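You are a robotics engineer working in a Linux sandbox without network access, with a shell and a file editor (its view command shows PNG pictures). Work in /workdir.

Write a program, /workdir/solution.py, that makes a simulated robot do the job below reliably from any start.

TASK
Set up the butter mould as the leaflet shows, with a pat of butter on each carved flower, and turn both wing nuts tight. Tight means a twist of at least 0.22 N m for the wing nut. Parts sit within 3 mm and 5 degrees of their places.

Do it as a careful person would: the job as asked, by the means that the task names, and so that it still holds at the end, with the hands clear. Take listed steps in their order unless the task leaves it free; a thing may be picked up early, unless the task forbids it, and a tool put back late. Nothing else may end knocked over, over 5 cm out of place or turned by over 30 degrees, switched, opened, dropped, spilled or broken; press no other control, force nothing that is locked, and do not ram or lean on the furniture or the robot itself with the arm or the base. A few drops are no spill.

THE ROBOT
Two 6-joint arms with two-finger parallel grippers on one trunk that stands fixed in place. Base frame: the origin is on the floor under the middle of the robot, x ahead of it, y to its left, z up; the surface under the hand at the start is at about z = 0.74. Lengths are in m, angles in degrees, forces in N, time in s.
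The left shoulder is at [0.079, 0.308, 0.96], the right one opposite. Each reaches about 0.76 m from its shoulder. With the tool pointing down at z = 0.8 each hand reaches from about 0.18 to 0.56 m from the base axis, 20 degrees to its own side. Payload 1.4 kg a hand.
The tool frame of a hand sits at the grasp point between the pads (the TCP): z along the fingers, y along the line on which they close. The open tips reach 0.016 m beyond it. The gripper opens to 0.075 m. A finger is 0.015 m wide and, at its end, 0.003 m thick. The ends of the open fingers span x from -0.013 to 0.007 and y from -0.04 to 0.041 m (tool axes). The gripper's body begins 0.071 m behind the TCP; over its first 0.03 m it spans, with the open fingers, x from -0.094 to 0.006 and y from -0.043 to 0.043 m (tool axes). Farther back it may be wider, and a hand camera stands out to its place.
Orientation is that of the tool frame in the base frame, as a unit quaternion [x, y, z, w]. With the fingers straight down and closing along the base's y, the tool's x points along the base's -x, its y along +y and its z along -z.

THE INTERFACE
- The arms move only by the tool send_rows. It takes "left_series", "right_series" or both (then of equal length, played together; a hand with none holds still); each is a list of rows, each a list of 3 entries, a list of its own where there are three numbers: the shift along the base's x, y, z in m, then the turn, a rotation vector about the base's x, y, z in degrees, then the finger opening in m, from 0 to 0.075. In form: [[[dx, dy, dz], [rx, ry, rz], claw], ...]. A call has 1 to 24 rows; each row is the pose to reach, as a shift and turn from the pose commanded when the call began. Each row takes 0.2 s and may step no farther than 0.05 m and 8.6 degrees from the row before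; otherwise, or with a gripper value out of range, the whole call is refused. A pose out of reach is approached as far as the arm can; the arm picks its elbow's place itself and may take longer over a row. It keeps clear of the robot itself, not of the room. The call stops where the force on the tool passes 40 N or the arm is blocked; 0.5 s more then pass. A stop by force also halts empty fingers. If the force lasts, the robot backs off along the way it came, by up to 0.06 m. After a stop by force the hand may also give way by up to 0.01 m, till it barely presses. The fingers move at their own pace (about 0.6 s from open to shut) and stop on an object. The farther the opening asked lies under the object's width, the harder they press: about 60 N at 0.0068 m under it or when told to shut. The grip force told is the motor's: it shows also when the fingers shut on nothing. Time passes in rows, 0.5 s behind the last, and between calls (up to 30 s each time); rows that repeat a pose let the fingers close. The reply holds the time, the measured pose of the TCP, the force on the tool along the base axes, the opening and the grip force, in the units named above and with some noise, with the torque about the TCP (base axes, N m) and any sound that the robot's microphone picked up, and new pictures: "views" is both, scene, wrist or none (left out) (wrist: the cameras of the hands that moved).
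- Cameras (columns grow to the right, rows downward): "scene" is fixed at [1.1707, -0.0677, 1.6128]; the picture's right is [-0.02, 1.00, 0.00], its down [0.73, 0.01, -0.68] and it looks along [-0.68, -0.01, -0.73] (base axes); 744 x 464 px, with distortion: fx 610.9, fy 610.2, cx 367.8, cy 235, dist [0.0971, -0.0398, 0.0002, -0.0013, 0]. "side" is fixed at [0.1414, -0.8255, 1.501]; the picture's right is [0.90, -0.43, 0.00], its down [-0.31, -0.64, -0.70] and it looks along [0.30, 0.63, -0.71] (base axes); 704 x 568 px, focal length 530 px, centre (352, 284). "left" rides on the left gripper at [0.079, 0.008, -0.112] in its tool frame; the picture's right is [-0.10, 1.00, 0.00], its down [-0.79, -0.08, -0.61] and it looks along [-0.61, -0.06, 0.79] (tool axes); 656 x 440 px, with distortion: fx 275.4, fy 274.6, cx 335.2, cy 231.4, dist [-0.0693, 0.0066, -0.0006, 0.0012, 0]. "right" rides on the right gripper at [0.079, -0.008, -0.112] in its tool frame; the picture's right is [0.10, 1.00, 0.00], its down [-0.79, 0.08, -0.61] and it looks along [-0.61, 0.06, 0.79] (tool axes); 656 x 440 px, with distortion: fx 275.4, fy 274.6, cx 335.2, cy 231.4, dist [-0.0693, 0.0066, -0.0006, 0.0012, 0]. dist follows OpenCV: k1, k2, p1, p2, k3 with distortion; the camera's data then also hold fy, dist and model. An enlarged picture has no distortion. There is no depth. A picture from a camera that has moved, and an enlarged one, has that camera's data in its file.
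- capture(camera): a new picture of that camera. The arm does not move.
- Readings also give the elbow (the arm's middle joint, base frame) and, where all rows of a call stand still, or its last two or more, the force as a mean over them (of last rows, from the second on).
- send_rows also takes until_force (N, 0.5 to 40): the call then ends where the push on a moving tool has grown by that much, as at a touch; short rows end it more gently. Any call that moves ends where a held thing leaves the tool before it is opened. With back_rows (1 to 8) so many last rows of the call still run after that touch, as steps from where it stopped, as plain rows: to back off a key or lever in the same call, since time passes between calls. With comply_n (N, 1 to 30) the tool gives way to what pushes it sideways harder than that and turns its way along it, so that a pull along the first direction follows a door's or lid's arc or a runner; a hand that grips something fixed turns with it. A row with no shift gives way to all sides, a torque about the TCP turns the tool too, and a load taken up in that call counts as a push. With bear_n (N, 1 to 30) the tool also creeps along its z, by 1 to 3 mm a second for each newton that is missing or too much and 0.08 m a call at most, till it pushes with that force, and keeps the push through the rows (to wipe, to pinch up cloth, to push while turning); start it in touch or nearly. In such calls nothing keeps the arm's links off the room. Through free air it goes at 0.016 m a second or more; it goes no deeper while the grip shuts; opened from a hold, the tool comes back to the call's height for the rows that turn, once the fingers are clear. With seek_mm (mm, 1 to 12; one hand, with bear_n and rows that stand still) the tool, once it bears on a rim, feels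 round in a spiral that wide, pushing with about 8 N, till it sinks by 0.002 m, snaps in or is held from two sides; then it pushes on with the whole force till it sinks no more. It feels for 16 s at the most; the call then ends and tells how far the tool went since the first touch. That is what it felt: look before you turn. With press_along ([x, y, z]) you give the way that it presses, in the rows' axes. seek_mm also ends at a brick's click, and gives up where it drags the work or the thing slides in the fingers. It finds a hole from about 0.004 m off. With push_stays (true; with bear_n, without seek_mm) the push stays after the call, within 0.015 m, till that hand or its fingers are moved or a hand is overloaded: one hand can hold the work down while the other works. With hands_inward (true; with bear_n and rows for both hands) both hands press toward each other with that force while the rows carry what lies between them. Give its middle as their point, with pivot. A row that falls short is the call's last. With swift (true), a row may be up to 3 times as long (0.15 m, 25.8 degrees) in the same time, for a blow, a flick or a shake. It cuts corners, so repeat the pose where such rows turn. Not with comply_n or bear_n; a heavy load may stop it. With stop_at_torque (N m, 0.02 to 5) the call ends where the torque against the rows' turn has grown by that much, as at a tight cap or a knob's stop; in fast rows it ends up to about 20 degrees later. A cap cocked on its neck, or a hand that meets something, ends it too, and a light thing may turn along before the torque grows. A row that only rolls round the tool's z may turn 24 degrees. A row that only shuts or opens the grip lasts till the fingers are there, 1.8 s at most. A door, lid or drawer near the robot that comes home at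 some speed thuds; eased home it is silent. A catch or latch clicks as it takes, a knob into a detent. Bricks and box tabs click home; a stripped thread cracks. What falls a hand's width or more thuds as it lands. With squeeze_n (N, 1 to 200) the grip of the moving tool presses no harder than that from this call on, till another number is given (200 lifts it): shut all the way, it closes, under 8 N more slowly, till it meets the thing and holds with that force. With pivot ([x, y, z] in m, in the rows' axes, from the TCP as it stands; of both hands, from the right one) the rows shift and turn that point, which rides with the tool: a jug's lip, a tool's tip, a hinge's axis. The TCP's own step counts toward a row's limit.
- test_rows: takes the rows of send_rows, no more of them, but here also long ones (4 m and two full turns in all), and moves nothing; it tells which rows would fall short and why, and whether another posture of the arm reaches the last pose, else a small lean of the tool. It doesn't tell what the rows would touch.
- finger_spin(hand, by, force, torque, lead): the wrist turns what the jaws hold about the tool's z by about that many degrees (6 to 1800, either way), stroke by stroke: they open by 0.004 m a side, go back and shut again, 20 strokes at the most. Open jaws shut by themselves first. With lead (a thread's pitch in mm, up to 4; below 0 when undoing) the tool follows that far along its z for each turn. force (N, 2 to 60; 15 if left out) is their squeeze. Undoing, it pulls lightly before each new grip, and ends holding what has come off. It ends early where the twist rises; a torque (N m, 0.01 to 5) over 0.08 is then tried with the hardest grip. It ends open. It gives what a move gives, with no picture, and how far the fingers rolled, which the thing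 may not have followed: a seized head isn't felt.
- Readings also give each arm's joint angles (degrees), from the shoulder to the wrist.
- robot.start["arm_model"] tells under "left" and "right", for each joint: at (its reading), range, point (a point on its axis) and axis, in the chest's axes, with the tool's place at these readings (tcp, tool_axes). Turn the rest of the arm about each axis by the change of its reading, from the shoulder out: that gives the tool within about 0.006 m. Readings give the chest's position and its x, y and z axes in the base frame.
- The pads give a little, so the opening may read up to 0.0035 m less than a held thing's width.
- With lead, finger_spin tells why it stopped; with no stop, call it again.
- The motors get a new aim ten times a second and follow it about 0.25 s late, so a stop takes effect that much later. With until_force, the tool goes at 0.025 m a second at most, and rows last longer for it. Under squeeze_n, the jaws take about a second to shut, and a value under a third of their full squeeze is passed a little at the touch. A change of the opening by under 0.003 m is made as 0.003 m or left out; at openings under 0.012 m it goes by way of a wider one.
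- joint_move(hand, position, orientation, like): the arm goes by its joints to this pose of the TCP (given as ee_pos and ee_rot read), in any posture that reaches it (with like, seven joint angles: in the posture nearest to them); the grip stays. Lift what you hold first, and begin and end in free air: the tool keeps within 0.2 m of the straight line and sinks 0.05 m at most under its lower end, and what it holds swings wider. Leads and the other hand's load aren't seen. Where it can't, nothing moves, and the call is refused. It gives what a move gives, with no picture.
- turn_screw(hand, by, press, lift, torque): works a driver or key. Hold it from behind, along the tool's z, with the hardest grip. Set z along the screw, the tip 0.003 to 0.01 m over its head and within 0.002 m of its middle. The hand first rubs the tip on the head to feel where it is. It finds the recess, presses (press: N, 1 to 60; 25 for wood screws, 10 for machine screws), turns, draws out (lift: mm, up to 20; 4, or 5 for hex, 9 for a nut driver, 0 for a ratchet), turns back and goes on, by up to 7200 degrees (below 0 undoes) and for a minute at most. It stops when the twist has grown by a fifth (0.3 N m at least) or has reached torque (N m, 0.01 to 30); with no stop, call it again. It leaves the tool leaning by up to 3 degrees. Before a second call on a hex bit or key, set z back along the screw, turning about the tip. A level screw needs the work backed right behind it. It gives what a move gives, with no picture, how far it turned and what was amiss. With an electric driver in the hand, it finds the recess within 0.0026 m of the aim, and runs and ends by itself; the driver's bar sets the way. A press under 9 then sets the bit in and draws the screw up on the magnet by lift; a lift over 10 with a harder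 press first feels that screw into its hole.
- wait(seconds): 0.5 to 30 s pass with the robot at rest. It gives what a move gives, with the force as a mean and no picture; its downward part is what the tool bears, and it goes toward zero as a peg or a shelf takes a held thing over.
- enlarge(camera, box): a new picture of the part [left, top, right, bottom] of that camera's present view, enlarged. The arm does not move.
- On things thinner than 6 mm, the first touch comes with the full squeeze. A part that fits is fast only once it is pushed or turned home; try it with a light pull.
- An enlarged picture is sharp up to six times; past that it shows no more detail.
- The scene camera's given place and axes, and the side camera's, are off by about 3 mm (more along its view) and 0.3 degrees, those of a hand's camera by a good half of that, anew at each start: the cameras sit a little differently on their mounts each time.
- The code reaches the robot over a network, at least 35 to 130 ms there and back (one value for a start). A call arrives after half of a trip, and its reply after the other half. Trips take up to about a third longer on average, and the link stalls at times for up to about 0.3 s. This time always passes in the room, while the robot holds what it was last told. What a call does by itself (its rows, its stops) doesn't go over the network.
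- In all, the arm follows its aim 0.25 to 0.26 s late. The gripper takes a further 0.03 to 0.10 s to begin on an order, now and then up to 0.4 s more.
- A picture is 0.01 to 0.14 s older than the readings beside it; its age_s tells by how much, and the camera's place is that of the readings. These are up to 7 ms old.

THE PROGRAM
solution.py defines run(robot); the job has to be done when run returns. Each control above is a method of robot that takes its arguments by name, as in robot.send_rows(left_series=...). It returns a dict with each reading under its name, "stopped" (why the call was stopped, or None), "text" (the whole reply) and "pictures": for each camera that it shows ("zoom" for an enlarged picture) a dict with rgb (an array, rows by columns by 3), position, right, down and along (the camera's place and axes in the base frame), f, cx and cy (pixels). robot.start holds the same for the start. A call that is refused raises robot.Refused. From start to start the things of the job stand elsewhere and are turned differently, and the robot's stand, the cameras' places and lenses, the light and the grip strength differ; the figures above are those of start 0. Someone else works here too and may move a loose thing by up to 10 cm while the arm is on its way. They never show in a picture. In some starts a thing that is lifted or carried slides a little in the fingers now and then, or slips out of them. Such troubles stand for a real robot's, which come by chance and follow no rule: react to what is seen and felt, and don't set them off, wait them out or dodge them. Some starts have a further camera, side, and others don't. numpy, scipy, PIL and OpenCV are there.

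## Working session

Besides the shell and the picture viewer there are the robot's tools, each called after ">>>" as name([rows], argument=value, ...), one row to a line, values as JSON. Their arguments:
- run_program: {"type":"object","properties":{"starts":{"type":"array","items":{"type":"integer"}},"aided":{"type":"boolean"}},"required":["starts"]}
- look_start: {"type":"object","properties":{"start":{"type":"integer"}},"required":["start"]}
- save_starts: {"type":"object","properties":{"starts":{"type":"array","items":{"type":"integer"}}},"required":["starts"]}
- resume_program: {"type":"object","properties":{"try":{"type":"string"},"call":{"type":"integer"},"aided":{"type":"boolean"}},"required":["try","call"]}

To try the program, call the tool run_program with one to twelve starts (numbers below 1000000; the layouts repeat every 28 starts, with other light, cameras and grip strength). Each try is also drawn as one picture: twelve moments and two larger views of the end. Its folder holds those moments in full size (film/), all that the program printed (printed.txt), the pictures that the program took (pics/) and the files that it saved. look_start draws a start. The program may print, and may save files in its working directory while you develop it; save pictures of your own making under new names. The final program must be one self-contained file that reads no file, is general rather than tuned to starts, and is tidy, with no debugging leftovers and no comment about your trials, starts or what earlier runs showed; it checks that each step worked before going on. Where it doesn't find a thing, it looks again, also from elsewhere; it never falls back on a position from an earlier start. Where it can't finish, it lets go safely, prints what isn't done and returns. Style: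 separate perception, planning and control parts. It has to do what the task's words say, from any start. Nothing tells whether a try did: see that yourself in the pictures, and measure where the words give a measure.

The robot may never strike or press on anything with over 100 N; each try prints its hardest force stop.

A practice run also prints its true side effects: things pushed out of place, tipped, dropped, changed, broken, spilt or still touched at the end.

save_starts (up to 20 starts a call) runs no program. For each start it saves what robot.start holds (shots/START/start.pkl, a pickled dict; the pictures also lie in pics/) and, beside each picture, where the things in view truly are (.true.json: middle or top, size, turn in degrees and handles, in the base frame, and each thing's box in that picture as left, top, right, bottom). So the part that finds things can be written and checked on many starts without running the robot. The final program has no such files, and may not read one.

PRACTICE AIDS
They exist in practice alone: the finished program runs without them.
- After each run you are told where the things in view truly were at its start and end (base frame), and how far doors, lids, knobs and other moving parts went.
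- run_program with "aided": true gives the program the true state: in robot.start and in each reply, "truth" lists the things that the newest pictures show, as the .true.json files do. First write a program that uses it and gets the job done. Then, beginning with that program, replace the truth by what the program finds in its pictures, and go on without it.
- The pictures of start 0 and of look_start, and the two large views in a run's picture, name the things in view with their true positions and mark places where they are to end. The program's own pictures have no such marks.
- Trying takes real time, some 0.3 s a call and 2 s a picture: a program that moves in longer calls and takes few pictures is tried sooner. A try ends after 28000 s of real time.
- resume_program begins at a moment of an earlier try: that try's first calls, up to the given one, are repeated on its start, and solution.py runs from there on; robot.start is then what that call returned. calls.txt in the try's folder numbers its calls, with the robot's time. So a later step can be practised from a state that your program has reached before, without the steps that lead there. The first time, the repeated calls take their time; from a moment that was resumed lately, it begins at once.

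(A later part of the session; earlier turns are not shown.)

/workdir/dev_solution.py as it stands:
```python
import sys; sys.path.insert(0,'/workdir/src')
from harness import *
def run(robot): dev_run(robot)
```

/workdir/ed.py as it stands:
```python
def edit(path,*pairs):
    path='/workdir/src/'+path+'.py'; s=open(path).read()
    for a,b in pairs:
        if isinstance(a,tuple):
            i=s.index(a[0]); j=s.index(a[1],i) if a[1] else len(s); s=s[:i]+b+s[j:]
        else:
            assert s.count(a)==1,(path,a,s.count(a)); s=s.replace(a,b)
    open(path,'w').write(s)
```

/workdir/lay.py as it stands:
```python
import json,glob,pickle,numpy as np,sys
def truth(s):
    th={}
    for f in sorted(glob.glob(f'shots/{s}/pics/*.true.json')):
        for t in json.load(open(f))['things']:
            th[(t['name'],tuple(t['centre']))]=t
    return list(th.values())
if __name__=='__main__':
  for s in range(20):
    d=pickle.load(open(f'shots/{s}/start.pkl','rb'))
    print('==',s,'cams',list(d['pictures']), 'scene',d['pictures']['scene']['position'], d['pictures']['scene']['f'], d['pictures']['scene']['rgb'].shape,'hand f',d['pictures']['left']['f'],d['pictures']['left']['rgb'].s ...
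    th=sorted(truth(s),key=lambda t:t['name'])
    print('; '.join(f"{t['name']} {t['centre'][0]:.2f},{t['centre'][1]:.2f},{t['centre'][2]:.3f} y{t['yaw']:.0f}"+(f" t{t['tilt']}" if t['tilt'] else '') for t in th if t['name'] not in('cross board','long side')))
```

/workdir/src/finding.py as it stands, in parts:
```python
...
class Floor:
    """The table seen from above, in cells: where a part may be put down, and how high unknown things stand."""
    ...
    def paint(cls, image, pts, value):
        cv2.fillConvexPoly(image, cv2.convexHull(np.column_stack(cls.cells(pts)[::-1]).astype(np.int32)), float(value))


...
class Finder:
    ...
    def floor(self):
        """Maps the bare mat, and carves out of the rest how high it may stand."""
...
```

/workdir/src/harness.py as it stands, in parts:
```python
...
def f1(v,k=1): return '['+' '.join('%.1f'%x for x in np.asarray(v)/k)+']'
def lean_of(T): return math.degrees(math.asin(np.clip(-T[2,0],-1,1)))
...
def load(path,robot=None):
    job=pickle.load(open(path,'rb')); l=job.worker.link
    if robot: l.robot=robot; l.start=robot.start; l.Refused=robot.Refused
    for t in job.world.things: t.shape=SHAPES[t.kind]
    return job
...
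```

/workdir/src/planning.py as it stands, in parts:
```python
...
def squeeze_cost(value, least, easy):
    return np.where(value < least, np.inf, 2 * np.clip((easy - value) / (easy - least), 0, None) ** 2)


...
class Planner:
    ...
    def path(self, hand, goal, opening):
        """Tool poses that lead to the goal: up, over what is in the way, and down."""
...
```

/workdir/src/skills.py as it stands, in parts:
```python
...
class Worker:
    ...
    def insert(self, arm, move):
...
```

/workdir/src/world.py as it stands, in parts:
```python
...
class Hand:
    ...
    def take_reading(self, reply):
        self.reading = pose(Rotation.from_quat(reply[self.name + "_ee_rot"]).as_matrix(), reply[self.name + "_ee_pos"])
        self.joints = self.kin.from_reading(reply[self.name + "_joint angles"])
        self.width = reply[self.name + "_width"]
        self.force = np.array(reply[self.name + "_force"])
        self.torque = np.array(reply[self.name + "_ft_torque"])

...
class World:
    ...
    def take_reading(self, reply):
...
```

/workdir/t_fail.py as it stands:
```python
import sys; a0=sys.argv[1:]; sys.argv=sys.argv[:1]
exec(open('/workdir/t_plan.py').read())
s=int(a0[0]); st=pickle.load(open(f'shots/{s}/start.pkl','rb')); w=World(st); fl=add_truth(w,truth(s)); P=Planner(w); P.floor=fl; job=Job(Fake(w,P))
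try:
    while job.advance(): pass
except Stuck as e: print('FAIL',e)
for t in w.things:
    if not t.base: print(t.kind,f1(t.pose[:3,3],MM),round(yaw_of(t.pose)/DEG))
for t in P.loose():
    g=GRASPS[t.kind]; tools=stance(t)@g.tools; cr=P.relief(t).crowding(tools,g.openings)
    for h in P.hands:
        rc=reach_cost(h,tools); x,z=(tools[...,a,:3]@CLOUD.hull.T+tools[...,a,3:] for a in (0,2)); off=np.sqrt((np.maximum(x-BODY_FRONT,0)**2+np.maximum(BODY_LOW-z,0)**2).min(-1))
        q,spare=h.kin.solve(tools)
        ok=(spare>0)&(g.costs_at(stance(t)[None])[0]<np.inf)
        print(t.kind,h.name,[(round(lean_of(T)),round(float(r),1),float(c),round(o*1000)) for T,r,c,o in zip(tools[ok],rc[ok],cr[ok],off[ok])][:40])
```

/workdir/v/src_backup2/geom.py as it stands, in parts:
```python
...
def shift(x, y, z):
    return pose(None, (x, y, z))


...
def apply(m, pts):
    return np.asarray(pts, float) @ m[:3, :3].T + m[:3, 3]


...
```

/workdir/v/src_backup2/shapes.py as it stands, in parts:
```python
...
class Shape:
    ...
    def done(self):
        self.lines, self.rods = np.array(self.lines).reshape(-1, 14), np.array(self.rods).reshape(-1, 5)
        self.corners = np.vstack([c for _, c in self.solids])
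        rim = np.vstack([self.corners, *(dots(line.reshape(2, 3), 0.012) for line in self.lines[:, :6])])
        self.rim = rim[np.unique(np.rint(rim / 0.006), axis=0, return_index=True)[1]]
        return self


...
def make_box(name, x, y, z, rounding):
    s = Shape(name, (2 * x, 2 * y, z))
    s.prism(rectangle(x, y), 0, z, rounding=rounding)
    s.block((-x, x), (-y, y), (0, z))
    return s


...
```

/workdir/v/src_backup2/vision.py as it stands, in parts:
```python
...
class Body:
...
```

View /workdir/v/beam.png

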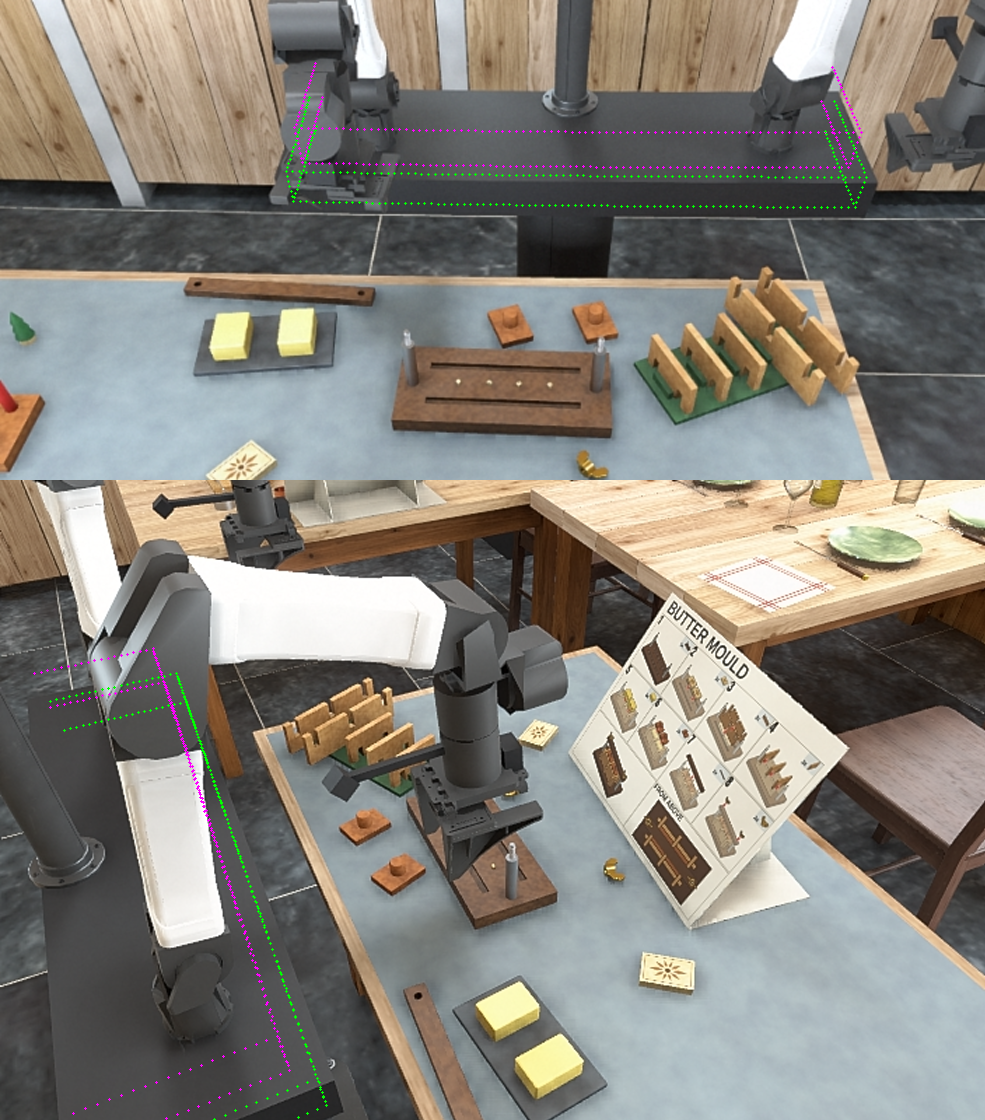

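```bash
cd /workdir; cat > t_guard2.py <<'EOF'
import sys; sys.path.insert(0,'/workdir/src')
from harness import *
from scipy.optimize import minimize
good,bad=pickle.load(open('v/guard.pkl','rb'))
T=np.vstack([good,bad]); y=np.r_[np.ones(len(good)),-np.ones(len(bad))]
for name,C in (('all',CLOUD.at(OPEN)),('hull',CLOUD.hull),('sparse',np.vstack([CLOUD.hull,CLOUD.at(OPEN)[::12]]))):
    P=((T[:,:3,:3]@C.T).transpose(0,2,1)+T[:,None,:3,3])/MM
    def gap(p):
        d=np.sqrt(np.maximum(P[...,0]-p[0],0)**2+np.maximum(p[1]-P[...,2],0)**2+np.maximum(P[...,2]-p[2],0)**2+np.maximum(np.abs(P[...,1])-p[3],0)**2)
        return d
    for p in ([160,790,850,430],[155,795,850,425],[150,790,855,424]):
        d=gap(p); g=d.min(1)
        print(name,len(C),p,'bad pct',np.percentile(g[y<0],[5,25,50,75,90,95,98]).round(),'good pct',np.percentile(g[y>0],[1,5,25]).round())
d=gap([160,790,850,430]); g=d.min(1)
for i in np.flatnonzero((y<0)&(g>16))[:45]: print(round(g[i]),P[i,d[i].argmin()].round(),(C[d[i].argmin()]/MM).round(),(T[i,:3,3]/MM).round(),round(lean_of(T[i])))
EOF
timeout 560 python t_guard2.py
```

```text
all 537 [160, 790, 850, 430] bad pct [ 0.  0.  0.  1.  4.  7. 13.] good pct [0. 0. 3.]
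all 537 [155, 795, 850, 425] bad pct [ 0.  1.  4.  6.  8. 11. 20.] good pct [0. 3. 8.]
all 537 [150, 790, 855, 424] bad pct [ 0.  5.  7.  9. 11. 14. 23.] good pct [ 0.  4. 11.]
hull 22 [160, 790, 850, 430] bad pct [ 0.  0.  0.  6. 17. 21. 27.] good pct [0. 0. 4.]
hull 22 [155, 795, 850, 425] bad pct [ 0.  2.  4.  9. 18. 24. 31.] good pct [0. 4. 9.]
hull 22 [150, 790, 855, 424] bad pct [ 0.  6.  8. 11. 18. 25. 30.] good pct [ 0.  6. 12.]
sparse 67 [160, 790, 850, 430] bad pct [ 0.  0.  0.  4. 11. 16. 19.] good pct [0. 0. 4.]
sparse 67 [155, 795, 850, 425] bad pct [ 0.  2.  4.  8. 14. 18. 24.] good pct [0. 4. 9.]
sparse 67 [150, 790, 855, 424] bad pct [ 0.  6.  8. 10. 14. 19. 26.] good pct [ 0.  6. 12.]
37 [144. 333. 887.] [ -8. -40.  16.] [184. 343. 904.] -5
19 [126. 388. 869.] [ 101.  -20. -123.] [253. 379. 770.] 12
31 [139. 275. 881.] [ -8. -40.  16.] [177. 260. 899.] -22
50 [145. 297. 900.] [ -8. -40.  16.] [183. 284. 918.] -21
25 [167. 231. 874.] [  6. -40.  16.] [193. 263. 891.] 0
48 [137. 323. 898.] [ 6. 40. 16.] [178. 316. 914.] 2
18 [113. 448. 826.] [-94.  62. -50.] [229. 476. 796.] -12
17 [ 115. -196.  867.] [ 101.  -20. -123.] [ 229. -150.  764.] 10
17 [137. 447. 850.] [-94.  62. -50.] [244. 387. 840.] -23
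28 [154. 312. 878.] [ 6. 40. 16.] [184. 285. 895.] 14
40 [142. 330. 890.] [  6. -40.  16.] [182. 333. 908.] 13
16 [140. 156. 866.] [ 101.  -20. -123.] [251. 121. 756.] 7
18 [ 154. -171.  868.] [ 101.  -20. -123.] [ 267. -114.  769.] 12
17 [170. 438. 862.] [-36. -50. -82.] [198. 487. 776.] 7
17 [ 134. -127.  867.] [ 101.  -20. -123.] [ 266. -184.  797.] 24
20 [180. 423. 840.] [  7.  64. -52.] [200. 483. 787.] -1
20 [143. -48. 770.] [  77.    0. -127.] [286. -88. 759.] 54
38 [198. 246. 791.] [  6. -40.  16.] [209. 286. 807.] -5
16 [142. 393. 866.] [ 101.   20. -123.] [265. 462. 790.] 22
19 [179. 416. 827.] [  7. -21. -70.] [176. 439. 757.] 1
22 [182. 430. 817.] [-24.  44.  -8.] [224. 453. 803.] 17
18 [134. -63. 868.] [ 101.  -20. -123.] [ 249. -134.  780.] 17
18 [178. 415. 838.] [  7.  64. -70.] [226. 456. 768.] -13
19 [170. 447. 791.] [-9. 41. 14.] [202. 474. 803.] 10
19 [179. 410. 829.] [  7.  64. -52.] [206. 475. 784.] 25
24 [155. 285. 874.] [ 101.  -20. -123.] [247. 362. 767.] 9
19 [164. 447. 859.] [-36. -50. -82.] [185. 494. 771.] 16
18 [140.  64. 868.] [ 101.  -20. -123.] [246.  15. 758.] 7
19 [138. 449. 838.] [  7. -64. -70.] [166. 509. 771.] -21
17 [142. 124. 867.] [ 101.  -20. -123.] [280. 130. 786.] 20
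19 [ 158. -130.  869.] [ 101.  -20. -123.] [269. -42. 795.] 23
20 [176. 379. 861.] [  7.  64. -52.] [237. 398. 809.] -12
18 [178. 424. 808.] [-24.  44.  -8.] [226. 425. 794.] 17
```

```bash
cd /workdir; python - <<'EOF'
import sys; sys.path.insert(0,'/workdir/src')
from harness import *
job=load('runs/039_start0/ck/'+sorted(os.listdir('runs/039_start0/ck'))[2]); h=job.world.hands['left']; print(sorted(os.listdir('runs/039_start0/ck'))[:4])
for n in (45,46):
    k,kw,r=pickle.load(open(f'runs/039_start0/rec/{n:03d}.pkl','rb')); h.take_reading(r)
    for T in (h.reading,h.tool):
        P=apply(T,CLOUD.at(h.width))/MM; d=np.hypot(np.maximum(P[:,0]-157,0),np.maximum(P[:,2]-852,0)); print(f1(T[:3,3],MM),round(lean_of(T)),d.min().round(),P[d.argmin()].round(),(CLOUD.points[d.argmin()]/MM).round())
EOF
```

```text
['011.pkl', '021.pkl', '035.pkl', '048.pkl']
[296.9 119.3 864.1] 53 8.0 [161.  34. 859.] [ 101.   20. -123.]
[305.0 121.8 867.8] 55 14.0 [171.  35. 856.] [ 101.   20. -123.]
[296.4 119.3 863.3] 53 7.0 [161.  34. 858.] [ 101.   20. -123.]
[304.5 121.8 866.9] 55 14.0 [170.  35. 855.] [ 101.   20. -123.]
```

```bash
cd /workdir; python - <<'EOF'
from ed import edit
edit('planning',
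(('''    x, z = (tools[..., axis''','''def footprint'''),'''    lowest = (tools[..., 2, :3] @ CLOUD.hull.T).min(-1) + tools[..., 2, 3]
    cost = squeeze_cost(spare, 2 * MM, 45 * MM) + squeeze_cost(room, 4 * DEG, 22 * DEG)
    return np.where(lowest > TABLE - 1 * MM, cost, np.inf)


'''),
('''infinite out of reach, or with the hand in the table or at the trunk."""''','''infinite out of reach or with the hand in the table."""'''),
('''BODY_FRONT, BODY_LOW = 0.125, 0.85
''',''))
edit('shapes',('''BEAM = make_box("beam", 100, 400, 60, 0).done()''','''BEAM = make_box("the robot's beam", 164, 436, 68, 0).done()'''))
edit('finding',
('''        beam = Body(BEAM, shift(0.025, 0, 0.85))
''','''        beam = Body(BEAM, shift(0, 0, BEAM_LOW))
'''),
('''        Floor.paint(floor.heights, apply(shift(0.025, 0, 0), BEAM.corners), 0.91)
''',''),
('''        self.heights = np.full(self.SIZE, TABLE, np.float32)
''','''        self.heights = np.full(self.SIZE, TABLE, np.float32)
        self.paint(self.heights, BEAM.corners, BEAM_LOW + BEAM.size[2])
'''),
('''            floor.heights[standing] = TABLE + height
''','''            floor.heights[standing] = np.maximum(floor.heights[standing], TABLE + height)
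'''),
('''WORK_AREA = np''','''BEAM_LOW = 0.79
WORK_AREA = np'''))
edit('harness',("; Floor.paint(fl.heights, apply(shift(0.025, 0, 0), BEAM.corners), 0.91)",""))
EOF
sed -i 's/; x,z=(tools.*$/; off=rc*0/' t_fail.py
(python t_plan.py 0 1 2 3 4 5 6 7 8 9 > v/p1.txt 2>&1 &) ; python t_plan.py 10 11 12 13 14 15 16 17 18 19 > v/p2.txt 2>&1; sleep 20; cat v/p1.txt v/p2.txt | cut -c1-330
```

```text
0 ~prl(20,0.0) ~prr(9,0.0) ~wir_!(35,0.2) ~wir(-19,0.0) ~wir_(29,0.1) ~wir(-9,0.0) BASE [320.0 -30.0] -90 (0.073, 'gap 102', '0s') .~cal!(54,0.0) .............11s
1 ~wil_!(20,0.1) ~wir(40,0.0) ~wil(-19,1.1) BASE [380.0 90.0] -80 (0.023, 'gap 125', '0s') caR29:1.1 caL47:2.8 ............6s
2 ~prr(9,0.0) ~wil(-19,0.0) ~wil(40,0.0) BASE [305.0 15.0] 90 (0.0, 'gap 81', '1s') .~cal(47,0.4) .............7s
3 ~wil(-9,0.2) ~wir(-9,0.0) BASE [365.0 -15.0] -80 (0.0, 'gap 90', '0s') .caL20:0.7 .........prL40:0.9 .wiL0:1.7 5s
4 ~prl(20,0.0) ~wil_!(0,1.0) ~wil(-9,0.0) BASE [440.0 15.0] -90 (0.051, 'gap 76', '2s') .caR29:0.9 ....crL20:0.7 ......~wil(-19,0.0) .10s
5 ~wir(40,0.0) ~wil_(-9,0.0) ~wil(-9,0.0) BASE [350.0 45.0] 90 (0.0, 'gap 99', '0s') ...........prL29:1.0 ..4s
6 ~prr(9,0.0) ~wir(-9,0.0) ~wil(29,0.0) ~wil(20,0.1) BASE [350.0 75.0] -90 (0.0, 'gap 101', '0s') caR20:0.7 ~cal(40,0.0) .............6s
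7 ~prl(9,0.0) ~prr(9,0.0) ~wil(-9,0.0) ~wir(-19,0.0) BASE [350.0 -60.0] -90 (0.0, 'gap 102', '0s') .~cal(39,0.0) .............7s
8 ~prr(9,0.0) ~wil_(15,0.0) ~wil(-9,0.0) ~wir_(40,0.0) ~wir(-9,0.0) BASE [365.0 15.0] 90 (0.047, 'gap 97', '0s') .caL-9:1.4 ............7s
9 ~wil(-19,0.0) BASE [395.0 0.0] -90 (0.0, 'gap 91', '0s') ~wir(40,0.0) ..........prL40:0.7 ..wiL0:0.8 5s
10 ~wil(-19,0.0) ~wir(-9,0.0) BASE [365.0 30.0] -100 (0.0, 'gap 96', '0s') .caR47:3.5 ............7s
11 ~wil(-9,0.0) ~wir(48,0.0) BASE [410.0 15.0] -80 (0.0, 'gap 87', '0s') ~cal!(54,0.9) .caL29:1.7 ........prR40:0.7 ...8s
12 ~prr(-19,0.1) ~wir(-9,0.0) ~wir(-9,0.0) BASE [425.0 15.0] 70 (0.0, 'gap 105', '0s') .~car(40,0.0) .......buR20:0.7 .prL40:0.7 ...5s
13 ~prr(20,0.0) ~wir(-9,0.2) ~wil_(15,0.0) ~wil(-29,0.0) BASE [440.0 15.0] -90 (0.0, 'gap 107', '0s') caR40:1.5 caL29:3.5 ........prR40:0.8 ...6s
14 ~wil(40,0.1) ~wir_(29,0.1) ~wir(-19,0.0) BASE [350.0 -45.0] -90 (0.0, 'gap 102', '0s') ..........prR40:0.9 ..wiL0:1.2 6s
15 ~prr(9,0.0) ~wil(40,0.0) ~wir(40,0.1) ~cal!(48,0.6) BASE [380.0 15.0] 100 (0.0, 'gap 73', '4s') .caL47:2.6 ............11s
16 ~wir(-9,0.0) ~wir(40,0.0) ~wir(20,0.0) BASE [380.0 -60.0] -90 (0.0, 'gap 91', '0s') ......crL29:0.7 ...prR58:2.9 ..wiR0:2.5 11s
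17 ~wir_(15,0.0) ~wil(40,0.0) ~wir(-19,0.0) BASE [410.0 15.0] 90 (0.023, 'gap 91', '0s') caL20:3.1 caR47:5.5 ...........wiL0:2.9 9s
18 ~prr(29,0.0) ~wil(40,0.0) ~wir_(40,1.2) ~wir(-19,0.0) BASE [425.0 45.0] -80 (0.0, 'gap 103', '0s') ~cal!(54,1.1) ..........prR40:0.9 ...11s
19 ~wil_(-19,0.0) ~wil(-9,0.0) ~wil_(-19,0.0) ~wil(-19,0.0) BASE [380.0 30.0] 110 (0.0, 'gap 91', '1s') caR29:0.7 caL40:2.1 ............8s
```

```bash
cd /workdir; cp dev_solution.py solution.py; cat > sumlog.sh <<'EOF'
#!/bin/bash
# usage: sumlog.sh 042
for d in runs/$1_*; do echo "== $d $(grep CK $d/log.txt | tail -1)"; awk '/=== move/{m=$0} /TROUBLE|STUCK|CRASH|thud|out of reach|spot|STOP.*force|blocked/{if(m!=""){print m; m=""}; print}' $d/log.txt | cut -c1-${2:-170} | head -${3:-30}; done
EOF
chmod +x sumlog.sh
```

```text
(no output)
```

>>> run_program(starts=[4,13,16,18], aided=true)

```text
start 4: the program ran to its end; ended at 975 s after 380 calls; force stops 0; side effects: none; picture: runs/042_start4/film.png
truly, at the start (base frame, m): mould base middle [0.371, 0.197, 0.8], turned -176.0 degrees; long side middle [0.285, 0.645, 0.776], turned 0.0 degrees; long side middle [0.285, 0.595, 0.776], turned 0.0 degrees; cross board middle [0.285, 0.545, 0.773], turned 0.0 degrees; cross board middle [0.285, 0.495, 0.773], turned 0.0 degrees; cross board middle [0.285, 0.445, 0.773], turned 0.0 degrees; carved plate middle [0.446, 0.403, 0.746], turned -159.0 degrees; butter pat middle [0.302, -0.029, 0.762], turned 1.0 degrees; pressing block middle [0.427, 0.504, 0.756], turned -49.0 degrees; carved plate middle [0.628, -0.12, 0.746], turned 30.0 degrees; butter pat middle [0.304, -0.115, 0.762], turned 1.0 degrees; pressing block middle [0.48, 0.039, 0.756], turned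 157.0 degrees; press bar middle [0.363, -0.244, 0.747], turned -23.0 degrees; wing nut middle [0.214, 0.365, 0.749], turned 174.0 degrees; wing nut middle [0.183, 0.486, 0.749], turned 72.0 degrees; butter slate middle [0.303, -0.072, 0.744], turned -89.0 degrees
truly, at the end (base frame, m): mould base middle [0.371, 0.197, 0.8], turned -176.0 degrees; long side middle [0.368, 0.226, 0.786], turned 4.0 degrees; long side middle [0.373, 0.168, 0.786], turned 4.0 degrees; cross board middle [0.37, 0.197, 0.789], turned -86.0 degrees; cross board middle [0.448, 0.202, 0.789], turned -86.0 degrees; cross board middle [0.293, 0.192, 0.789], turned -86.0 degrees; carved plate middle [0.41, 0.199, 0.77], turned -176.0 degrees; butter pat middle [0.332, 0.195, 0.79], turned 5.0 degrees; pressing block middle [0.409, 0.2, 0.82], turned 4.0 degrees; carved plate middle [0.332, 0.194, 0.77], turned 4.0 degrees; butter pat middle [0.409, 0.202, 0.79], turned 4.0 degrees; pressing block middle [0.332, 0.194, 0.82], turned -175.0 degrees; press bar middle [0.371, 0.197, 0.844], turned 4.0 degrees; wing nut middle [0.187, 0.318, 0.748], turned 150.0 degrees; wing nut middle [0.489, 0.205, 0.862], turned 66.0 degrees; little fir middle [0.28, -0.465, 0.767], turned -90.0 degrees
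calls 380 troubles 4 ['STUCK there is no way to fetch a wing nut'] Not done: wing nut

start 13: the program ran to its end; ended at 1010 s after 390 calls; force stops 0; side effects: none; picture: runs/042_start13/film.png
truly, at the start (base frame, m): mould base middle [0.638, 0.001, 0.8], turned -86.0 degrees; long side middle [0.495, 0.411, 0.776], turned 2.0 degrees; long side middle [0.497, 0.361, 0.776], turned 2.0 degrees; cross board middle [0.498, 0.311, 0.773], turned 2.0 degrees; cross board middle [0.5, 0.261, 0.773], turned 2.0 degrees; cross board middle [0.501, 0.211, 0.773], turned 2.0 degrees; carved plate middle [0.676, 0.315, 0.746], turned -76.0 degrees; butter pat middle [0.525, -0.252, 0.762], turned 16.0 degrees; pressing block middle [0.493, -0.06, 0.756], turned 119.0 degrees; carved plate middle [0.647, -0.474, 0.746], turned 83.0 degrees; butter pat middle [0.548, -0.335, 0.762], turned 16.0 degrees; pressing block middle [0.666, -0.337, 0.756], turned -123.0 degrees; press bar middle [0.408, -0.339, 0.747], turned -79.0 degrees; wing nut middle [0.396, 0.277, 0.749], turned 141.0 degrees; wing nut middle [0.393, -0.009, 0.749], turned -177.0 degrees; little fir middle [0.48, -0.64, 0.767], turned -90.0 degrees
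truly, at the end (base frame, m): mould base middle [0.459, 0.005, 0.8], turned -90.0 degrees; long side middle [0.488, 0.004, 0.786], turned -90.0 degrees; long side middle [0.43, 0.005, 0.786], turned -90.0 degrees; cross board middle [0.459, 0.005, 0.789], turned 0.0 degrees; cross board middle [0.459, -0.074, 0.789], turned 0.0 degrees; cross board middle [0.459, 0.082, 0.789], turned 0.0 degrees; carved plate middle [0.46, 0.044, 0.77], turned -90.0 degrees; butter pat middle [0.459, 0.044, 0.79], turned 90.0 degrees; pressing block middle [0.46, -0.034, 0.82], turned 90.0 degrees; carved plate middle [0.459, -0.034, 0.77], turned 90.0 degrees; butter pat middle [0.457, -0.036, 0.79], turned 90.0 degrees; pressing block middle [0.46, 0.044, 0.82], turned -90.0 degrees; press bar middle [0.459, 0.005, 0.844], turned 90.0 degrees; wing nut middle [0.423, 0.234, 0.748], turned 74.0 degrees; wing nut middle [0.459, -0.113, 0.862], turned -33.0 degrees; board stand middle [0.498, 0.311, 0.75], turned -88.0 degrees
calls 390 troubles 4 ['STUCK there is no way to fetch a wing nut'] Not done: wing nut

start 16: the program ran to its end; ended at 1251 s after 488 calls; force stops 0; side effects: none; picture: runs/042_start16/film.png
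truly, at the start (base frame, m): mould base middle [0.508, -0.057, 0.8], turned -90.0 degrees; long side middle [0.412, 0.336, 0.776], turned -4.0 degrees; long side middle [0.408, 0.286, 0.776], turned -4.0 degrees; cross board middle [0.405, 0.236, 0.773], turned -4.0 degrees; cross board middle [0.402, 0.186, 0.773], turned -4.0 degrees; cross board middle [0.399, 0.136, 0.773], turned -4.0 degrees; carved plate middle [0.531, 0.169, 0.746], turned -93.0 degrees; butter pat middle [0.395, -0.291, 0.762], turned 1.0 degrees; pressing block middle [0.611, 0.272, 0.756], turned 173.0 degrees; carved plate middle [0.586, -0.368, 0.746], turned -133.0 degrees; butter pat middle [0.396, -0.377, 0.762], turned 1.0 degrees; pressing block middle [0.757, -0.416, 0.756], turned -59.0 degrees; press bar middle [0.288, -0.326, 0.747], turned -85.0 degrees; wing nut middle [0.373, -0.046, 0.749], turned 178.0 degrees; wing nut middle [0.327, 0.012, 0.749], turned 35.0 degrees; butter slate middle [0.396, -0.334, 0.744], turned -89.0 degrees
truly, at the end (base frame, m): mould base middle [0.395, -0.059, 0.8], turned -91.0 degrees; long side middle [0.424, -0.06, 0.786], turned -91.0 degrees; long side middle [0.366, -0.059, 0.786], turned -91.0 degrees; cross board middle [0.395, -0.059, 0.789], turned -1.0 degrees; cross board middle [0.394, -0.138, 0.789], turned -1.0 degrees; cross board middle [0.397, 0.019, 0.789], turned -1.0 degrees; carved plate middle [0.394, -0.098, 0.77], turned -91.0 degrees; butter pat middle [0.394, -0.019, 0.79], turned 89.0 degrees; pressing block middle [0.394, -0.099, 0.82], turned 89.0 degrees; carved plate middle [0.396, -0.02, 0.77], turned -91.0 degrees; butter pat middle [0.395, -0.1, 0.79], turned 89.0 degrees; pressing block middle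 [0.397, -0.019, 0.82], turned -91.0 degrees; press bar middle [0.394, -0.058, 0.844], turned 89.0 degrees; wing nut middle [0.398, 0.059, 0.862], turned -144.0 degrees; wing nut middle [0.392, -0.177, 0.862], turned -76.0 degrees; butter slate middle [0.396, -0.334, 0.744], turned -89.0 degrees
calls 488 troubles 2 [] The mould is set up and both wing nuts are tight.

start 18: the program ran to its end; ended at 423 s after 150 calls; force stops 0; side effects: none; picture: runs/042_start18/film.png
truly, at the start (base frame, m): mould base middle [0.512, 0.038, 0.8], turned -89.0 degrees; long side middle [0.414, 0.437, 0.776], turned 31.0 degrees; long side middle [0.44, 0.394, 0.776], turned 31.0 degrees; cross board middle [0.466, 0.351, 0.773], turned 31.0 degrees; cross board middle [0.492, 0.309, 0.773], turned 31.0 degrees; cross board middle [0.518, 0.266, 0.773], turned 31.0 degrees; carved plate middle [0.764, 0.393, 0.746], turned -94.0 degrees; butter pat middle [0.461, -0.181, 0.762], turned -6.0 degrees; pressing block middle [0.389, 0.146, 0.756], turned -139.0 degrees; carved plate middle [0.469, -0.377, 0.746], turned 41.0 degrees; butter pat middle [0.453, -0.266, 0.762], turned -6.0 degrees; pressing block middle [0.687, -0.345, 0.756], turned 83.0 degrees; press bar middle [0.351, -0.214, 0.747], turned 95.0 degrees; wing nut middle [0.372, -0.014, 0.749], turned -106.0 degrees; wing nut middle [0.685, -0.212, 0.749], turned 127.0 degrees; butter slate middle [0.457, -0.224, 0.744], turned -96.0 degrees
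truly, at the end (base frame, m): mould base middle [0.365, 0.092, 0.8], turned -90.0 degrees; long side middle [0.414, 0.437, 0.776], turned 31.0 degrees; long side middle [0.44, 0.394, 0.776], turned 31.0 degrees; cross board middle [0.466, 0.351, 0.773], turned 31.0 degrees; cross board middle [0.492, 0.309, 0.773], turned 31.0 degrees; cross board middle [0.518, 0.266, 0.773], turned 31.0 degrees; carved plate middle [0.764, 0.393, 0.746], turned -94.0 degrees; butter pat middle [0.461, -0.181, 0.762], turned -6.0 degrees; pressing block middle [0.359, -0.459, 0.756], turned -160.0 degrees; carved plate middle [0.366, 0.053, 0.77], turned 90.0 degrees; butter pat middle [0.453, -0.266, 0.762], turned -6.0 degrees; pressing block middle [0.687, -0.345, 0.756], turned 83.0 degrees; press bar middle [0.351, -0.214, 0.747], turned 95.0 degrees; wing nut middle [0.312, 0.445, 0.751], turned 39.0 degrees; wing nut middle [0.524, -0.432, 0.749], turned 170.0 degrees; little fir middle [0.38, -0.59, 0.767], turned -90.0 degrees
calls 150 troubles 3 ['STUCK there is no way to fetch a carved plate'] Not done: carved plate, long side, long side, cross board, cross board, cross board, butter pat, butter pat, pressing block, pressing block, press bar
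```

```bash
cd /workdir; ./sumlog.sh 042 200
```

```text
== runs/042_start13 STUCK there is no way to fetch a wing nut
[43 148s] === move wing nut left cost 13.2 lean 35 w 20 [403.4 300.7 748.6] -> [400.0 240.0 749.0] False rough
[50] TROUBLE the part has left the fingers
[53 175s] spot wing nut was [412.7 232.4 749.0] ('q 0.89 share 1.00', '[416.0 229.5 749.0]', -45, 90) [([0.409, 0.219, 0.749], -46.0, 90), ([0.43, -0.579, 0.751], 23.0, 0)]
[71 220s] === move wing nut left cost 13.3 lean 35 w 20 [397.0 256.5 748.7] -> [400.0 240.0 749.0] False rough
[76] TROUBLE the part has left the fingers
[79 240s] spot wing nut was [396.3 256.0 749.0] ('q 0.68 share 1.00', '[386.1 251.6 749.0]', -37, 90) [([0.382, 0.241, 0.748], -34.0, 122), ([0.43, -0.579, 0.751], 23.0, 0)]
[80 243s] spot wing nut was [396.3 256.0 749.0] ('q 0.77 share 1.00', '[385.7 251.8 748.9]', -34, 90) [([0.382, 0.241, 0.748], -34.0, 122), ([0.43, -0.579, 0.751], 23.0, 0)]
[80 243s] === move wing nut left cost 6.0 lean 34 w 46 [385.7 251.8 748.9] -> [400.0 240.0 743.9] False 
[90] TROUBLE the wing nut is not where it should be
[93 275s] spot wing nut was [401.3 240.7 740.0] ('q 0.81 share 1.00', '[417.3 237.4 740.0]', 75, 0) [([0.423, 0.234, 0.748], 74.0, 122), ([0.43, -0.579, 0.751], 23.0, 0)]
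[93 275s] === move wing nut left cost 6.1 lean 40 w 18 [417.3 237.4 740.0] -> [400.0 240.0 740.0] False 
[95] TROUBLE the wing nut is not where it should be
[98 288s] spot wing nut was [417.3 237.4 740.0] ('q 0.58 share 1.00', '[417.8 237.0 740.0]', 75, 0) [([0.423, 0.234, 0.748], 74.0, 122), ([0.43, -0.579, 0.751], 23.0, 0)]
[99 292s] spot wing nut was [417.1 237.4 740.0] ('q 0.53 share 1.00', '[406.7 242.3 749.0]', 63, 90) [([0.423, 0.234, 0.748], 74.0, 122), ([0.43, -0.579, 0.751], 23.0, 0)]
[297 724s] === move wing nut right cost 0.9 lean 0 w 18 [439.6 -574.9 740.5] -> [461.5 -106.5 858.2] True 
STUCK there is no way to fetch a wing nut
== runs/042_start16 CK 487 1702s real 174s cpu
[21 102s] === move wing nut right cost 8.4 lean 54 w 46 [372.0 -57.2 749.0] -> [520.0 -280.0 743.9] False 
  [28] > right hand out of reach, approached as far as the arm can: row 7 (row 7: joint 4 at its end (1 is at the shoulder); short by 0.008 m and 1.0 degrees)
[34 140s] === move wing nut right cost 5.4 lean 40 w 18 [513.4 -271.5 739.9] -> [300.0 160.0 740.0] False 
  [48] > right hand out of reach, approached as far as the arm can: row 3 (row 3: the arm would meet the other arm; short by 0.013 m and 2.0 degrees)
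  [50] > right hand out of reach, approached as far as the arm can: row 1 (row 1: the arm would meet the other arm; short by 0.013 m and 1.0 degrees)
  [51] > left hand out of reach, approached as far as the arm can: row 1 (row 1: the arm would meet the other arm; short by 0.009 m and 1.0 degrees)
  [52] > left hand out of reach, approached as far as the arm can: row 1 (row 1: the arm would meet the other arm; short by 0.012 m and 0.0 degrees)
  [53] > left hand out of reach, approached as far as the arm can: row 1 (row 1: the arm would meet the other arm; short by 0.012 m and 0.0 degrees)
  [54] > left hand out of reach, approached as far as the arm can: row 1 (row 1: the arm would meet the other arm; short by 0.012 m and 0.0 degrees)
  [56] > right hand out of reach, approached as far as the arm can: row 1 (row 1: the arm would meet the other arm; short by 0.017 m and 3.0 degrees)
  [57] > right hand out of reach, approached as far as the arm can: row 1 (row 1: the arm would meet the other arm; short by 0.015 m and 2.0 degrees)
  [58] > right hand out of reach, approached as far as the arm can: row 1 (row 1: the arm would meet the other arm; short by 0.013 m and 2.0 degrees)
  [60] > right hand out of reach, approached as far as the arm can: row 5 (row 5: the arm would meet the other arm; short by 0.014 m and 2.0 degrees)
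  [61] > right hand out of reach, approached as far as the arm can: row 1 (row 1: the arm would meet the other arm; short by 0.013 m and 2.0 degrees)
  [63] > left hand out of reach, approached as far as the arm can: row 1 (row 1: the arm would meet the other arm; short by 0.035 m and 1.0 degrees)
  [63] > right hand out of reach, approached as far as the arm can: row 1 (row 1: the arm would meet the other arm; short by 0.033 m and 5.0 degrees)
  [66] > left hand out of reach, approached as far as the arm can: row 3 (row 3: the arm can't take that pose from this posture; short by 0.015 m and 1.0 degrees)
[67] TROUBLE the base is not where it should be
  [68] > right hand out of reach, approached as far as the arm can: row 3 (row 3: the arm would meet the other arm; short by 0.026 m and 5.0 degrees)
  [69] > right hand out of reach, approached as far as the arm can: row 1 (row 1: the arm would meet the other arm; short by 0.044 m and 8.0 degrees)
  [70] > right hand out of reach, approached as far as the arm can: row 1 (row 1: the arm would meet the other arm; short by 0.034 m and 4.0 degrees)
  [71] > left hand out of reach, approached as far as the arm can: row 1 (row 1: the arm would meet the other arm; short by 0.033 m and 6.0 degrees)
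[71 201s] spot base was [474.7 36.0 740.0] None [([0.54, -0.061, 0.8], -81.0, 0)]
  [72] > right hand out of reach, approached as far as the arm can: row 1 (row 1: the arm would meet the other arm; short by 0.043 m and 5.0 degrees)
  [73] > left hand out of reach, approached as far as the arm can: row 1 (row 1: the arm would meet the other arm; short by 0.036 m and 5.0 degrees)
[73 203s] spot base was [474.7 36.0 740.0] None [([0.54, -0.061, 0.8], -81.0, 0)]
  [74] > right hand out of reach, approached as far as the arm can: row 1 (row 1: the arm would meet the other arm; short by 0.043 m and 5.0 degrees)
  [75] > left hand out of reach, approached as far as the arm can: row 1 (row 1: the arm would meet the other arm; short by 0.016 m and 6.0 degrees)
[75 206s] spot base was [474.7 36.0 740.0] None [([0.54, -0.061, 0.8], -81.0, 0)]
  [76] > right hand out of reach, approached as far as the arm can: row 1 (row 1: the arm would meet the other arm; short by 0.042 m and 5.0 degrees)
== runs/042_start18 STUCK there is no way to fetch a carved plate
[90 275s] === move wing nut right cost 8.2 lean 20 w 20 [522.8 -455.1 749.4] -> [520.0 -460.0 749.0] False rough
[95] TROUBLE the part has left the fingers
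[98 294s] spot wing nut was [523.4 -456.1 749.0] ('q 0.96 share 1.00', '[523.0 -449.4 748.9]', 174, 90) [([0.312, 0.445, 0.751], 39.0, 0), ([0.527, -0.432, 0.749], 174.0, 90)]
[121 346s] === move carved plate left cost 8.1 lean 54 w 66 [773.1 381.5 739.9] -> [560.0 -40.0 740.0] False rough
[130] TROUBLE the hand does not get to the carved plate
[132 376s] === move carved plate right cost 0.0 lean 10 w 46 [466.6 -384.0 740.0] -> [370.6 47.6 764.2] True 
  [133] STOP stopped in row 17 (left hand): the arm was blocked; the commanded pose is now the measured one
  [133] > stopped in row 17 (left hand): the arm was blocked; the commanded pose is now the measured one
[133] TROUBLE stopped in row 17 (left hand): the arm was blocked; the commanded pose is now the measured one
Trouble: stopped in row 17 (left hand): the arm was blocked; the commanded pose is now the measured one
[133 383s] === move carved plate right cost 0.0 lean 10 w 46 [466.6 -384.0 740.0] -> [370.6 47.6 764.2] True 
STUCK there is no way to fetch a carved plate
== runs/042_start4 STUCK there is no way to fetch a wing nut
[21 96s] === move wing nut left cost 11.3 lean 0 w 20 [209.7 355.3 749.0] -> [420.0 320.0 749.0] False rough
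[23] TROUBLE the wing nut is not where it should be
  [26] > left hand out of reach, approached as far as the arm can: row 3 (row 3: the arm would meet the robot's body; short by 0.006 m and 3.0 degrees)
[26 108s] spot wing nut was [209.6 355.5 749.0] None [([0.187, 0.318, 0.748], 150.0, 122), ([0.183, 0.486, 0.749], 72.0, 90)]
  [27] > left hand out of reach, approached as far as the arm can: row 1 (row 1: the arm would meet the robot's body; short by 0.012 m and 7.0 degrees)
[27 110s] spot wing nut was [209.7 355.5 749.0] None [([0.187, 0.318, 0.748], 150.0, 122), ([0.183, 0.486, 0.749], 72.0, 90)]
[28 113s] spot wing nut was [209.6 355.2 749.0] ('q 0.34 share 0.56', '[193.6 321.9 749.0]', 13, 90) [([0.187, 0.318, 0.748], 150.0, 122), ([0.183, 0.486, 0.749], 72.0, 90)]
[29 116s] spot wing nut was [209.6 355.2 749.0] ('q 0.56 share 0.72', '[178.8 309.7 748.9]', 153, 90) [([0.187, 0.318, 0.748], 150.0, 122), ([0.183, 0.486, 0.749], 72.0, 90)]
[30 119s] spot wing nut was [209.6 355.0 749.1] ('q 0.70 share 1.00', '[178.3 309.3 748.9]', 150, 90) [([0.187, 0.318, 0.748], 150.0, 122), ([0.183, 0.486, 0.749], 72.0, 90)]
  [32] > right hand out of reach, approached as far as the arm can: row 17 (row 17: the arm would meet the other arm; short by 0.04 m and 3.0 degrees)
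  [33] > left hand out of reach, approached as far as the arm can: row 1 (row 1: the arm would meet the other arm; short by 0.008 m and 0.0 degrees)
  [34] > left hand out of reach, approached as far as the arm can: row 1 (row 1: the arm would meet the other arm; short by 0.013 m and 0.0 degrees)
  [35] > left hand out of reach, approached as far as the arm can: row 1 (row 1: the arm would meet the other arm; short by 0.014 m and 0.0 degrees)
  [36] > left hand out of reach, approached as far as the arm can: row 1 (row 1: the arm would meet the other arm; short by 0.013 m and 0.0 degrees)
  [38] > right hand out of reach, approached as far as the arm can: row 1 (row 1: the arm would meet the other arm; short by 0.015 m and 1.0 degrees)
  [39] > right hand out of reach, approached as far as the arm can: row 1 (row 1: the arm would meet the other arm; short by 0.012 m and 1.0 degrees)
  [40] > right hand out of reach, approached as far as the arm can: row 1 (row 1: the arm would meet the other arm; short by 0.013 m and 1.0 degrees)
  [41] > right hand out of reach, approached as far as the arm can: row 1 (row 1: the arm would meet the other arm; short by 0.013 m and 1.0 degrees)
  [43] > left hand out of reach, approached as far as the arm can: row 1 (row 1: the arm would meet the other arm; short by 0.025 m and 0.0 degrees)
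  [43] > right hand out of reach, approached as far as the arm can: row 1 (row 1: the arm would meet the other arm; short by 0.026 m and 2.0 degrees)
[48] TROUBLE the base is not where it should be
  [49] > right hand out of reach, approached as far as the arm can: row 2 (row 2: the arm would meet the other arm; short by 0.011 m and 4.0 degrees)
  [50] > right hand out of reach, approached as far as the arm can: row 1 (row 1: the arm would meet the other arm; short by 0.013 m and 6.0 degrees)
[52 171s] spot base was [437.1 72.0 740.0] None [([0.371, 0.197, 0.8], -176.0, 0)]
[53 174s] spot base was [437.1 72.0 740.0] ('q 0.90 share 0.62', '[367.7 200.5 739.8]', 4, 0) [([0.371, 0.197, 0.8], -176.0, 0)]
  [55] > right hand out of reach, approached as far as the arm can: row 16 (row 16: the arm would meet the other arm; short by 0.041 m and 3.0 degrees)
  [56] > left hand out of reach, approached as far as the arm can: row 2 (row 2: the arm would meet the other arm; short by 0.01 m and 0.0 degrees)
  [57] > left hand out of reach, approached as far as the arm can: row 1 (row 1: the arm would meet the other arm; short by 0.012 m and 0.0 degrees)
  [58] > left hand out of reach, approached as far as the arm can: row 1 (row 1: the arm would meet the other arm; short by 0.012 m and 0.0 degrees)
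  [59] > left hand out of reach, approached as far as the arm can: row 1 (row 1: the arm would meet the other arm; short by 0.012 m and 0.0 degrees)
```

```bash
cd /workdir; sed -n '1,200p' runs/042_start16/log.txt | grep -v "would meet the other" | cut -c1-190 | sed -n '1,75p'
```

```text
CK 11 129s real 50s cpu
[11 62s] === move wing nut right cost 8.1 lean -38 w 46 [319.2 22.0 749.1] -> [500.0 -480.0 741.9] False 
[14 83s] grasp miss [-2.4 -1.3 -0.2] [-0.4 0.3 0.1]
[15 85s] width 45.0 46.0
[19 99s] tilt 11.73
CK 21 176s real 54s cpu
[21 102s] === move wing nut right cost 8.4 lean 54 w 46 [372.0 -57.2 749.0] -> [520.0 -280.0 743.9] False 
[25 115s] grasp miss [0.1 -0.2 0.5] [-0.2 -0.0 -0.0]
[26 117s] width 44.8 46.0
  [28] > right hand out of reach, approached as far as the arm can: row 7 (row 7: joint 4 at its end (1 is at the shoulder); short by 0.008 m and 1.0 degrees)
[32 137s] tilt 26.05
[34 140s] look r wing  0.97/106 | bad: ['base']
CK 34 216s real 58s cpu
[34 140s] === move wing nut right cost 5.4 lean 40 w 18 [513.4 -271.5 739.9] -> [300.0 160.0 740.0] False 
[35 145s] look r wing  0.96/71 | bad: ['base']
[36 147s] look r wing  0.97/78 | bad: ['base']
[37 149s] look r wing  0.92/78 | bad: ['base', 'cross']
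[38 150s] grasp miss [0.2 -0.9 -0.1] [-0.2 -0.0 -0.2]
[39 152s] width 16.9 18.0
[40 154s] look r wing  0.94/65 | bad: ['base', 'cross']
[43 162s] tilt 0.37
CK 45 246s real 62s cpu
[46 170s] look l base 0.25/463 | bad: ['base']
[55 182s] width 0.0 16
[62 192s] width 0.0 16
[63 192s] base [474.7 36.0 740.0] 18.4 site [380.0 -60.0 740.0] 90.0 0.0
  [66] > left hand out of reach, approached as far as the arm can: row 3 (row 3: the arm can't take that pose from this posture; short by 0.015 m and 1.0 degrees)
[66 196s] look l base 0.27/93 | bad: ['base', 'carve']
[67 197s] look l base 0.39/112 | bad: ['base', 'carve']
[67] TROUBLE the base is not where it should be
CK 67 282s real 67s cpu
Trouble: the base is not where it should be
[71 201s] spot base was [474.7 36.0 740.0] None [([0.54, -0.061, 0.8], -81.0, 0)]
[73 203s] spot base was [474.7 36.0 740.0] None [([0.54, -0.061, 0.8], -81.0, 0)]
[75 206s] spot base was [474.7 36.0 740.0] None [([0.54, -0.061, 0.8], -81.0, 0)]
[77 208s] spot base was [474.7 36.0 740.0] None [([0.54, -0.061, 0.8], -81.0, 0)]
  [79] STOP stopped in row 13 (right hand): the arm was blocked (forearm on the other arm); the commanded pose is now the measured one
  [79] > the right forearm leant on something, up to 21 N
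  [79] > stops so far: 1
  [79] > stopped in row 13 (right hand): the arm was blocked (forearm on the other arm); the commanded pose is now the measured one
[79] TROUBLE stopped in row 13 (right hand): the arm was blocked (forearm on the other arm); the commanded pose is now the measured one
CK 79 304s real 69s cpu
Trouble: stopped in row 13 (right hand): the arm was blocked (forearm on the other arm); the commanded pose is now the measured one
  [80] > stops so far: 1
  [81] > stops so far: 1
  [82] > the right forearm leant on something, up to 6 N
  [82] > stops so far: 1
  [83] > stops so far: 1
[83 222s] spot base was [474.7 36.0 740.0] ('q 0.75 share 0.64', '[538.3 -60.5 740.3]', 99, 0) [([0.54, -0.061, 0.8], -81.0, 0)]
CK 83 312s real 70s cpu
  [84] > stops so far: 1
  [85] > stops so far: 1
  [86] > stops so far: 1
  [87] > stops so far: 1
  [88] > stops so far: 1
  [89] > stops so far: 1
[89 237s] width 15.7 16
  [90] > stops so far: 1
  [91] > stops so far: 1
  [92] > stops so far: 1
  [93] > stops so far: 1
  [94] > stops so far: 1
[94 243s] width 15.7 16
  [95] > stops so far: 1
[95 248s] base [390.5 -60.2 740.0] 90.4 site [380.0 -60.0 740.0] 90.0 0.0
  [96] > stops so far: 1
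  [97] > stops so far: 1
  [98] > stops so far: 1
  [99] > stops so far: 1
CK 99 342s real 73s cpu
[99 254s] === move carved plate left cost 0.1 lean 20 w 46 [528.7 169.4 739.8] -> [391.2 -98.7 764.0] True 
  [100] > stops so far: 1
  [101] > stops so far: 1
  [102] > stops so far: 1
  [103] > stops so far: 1
```

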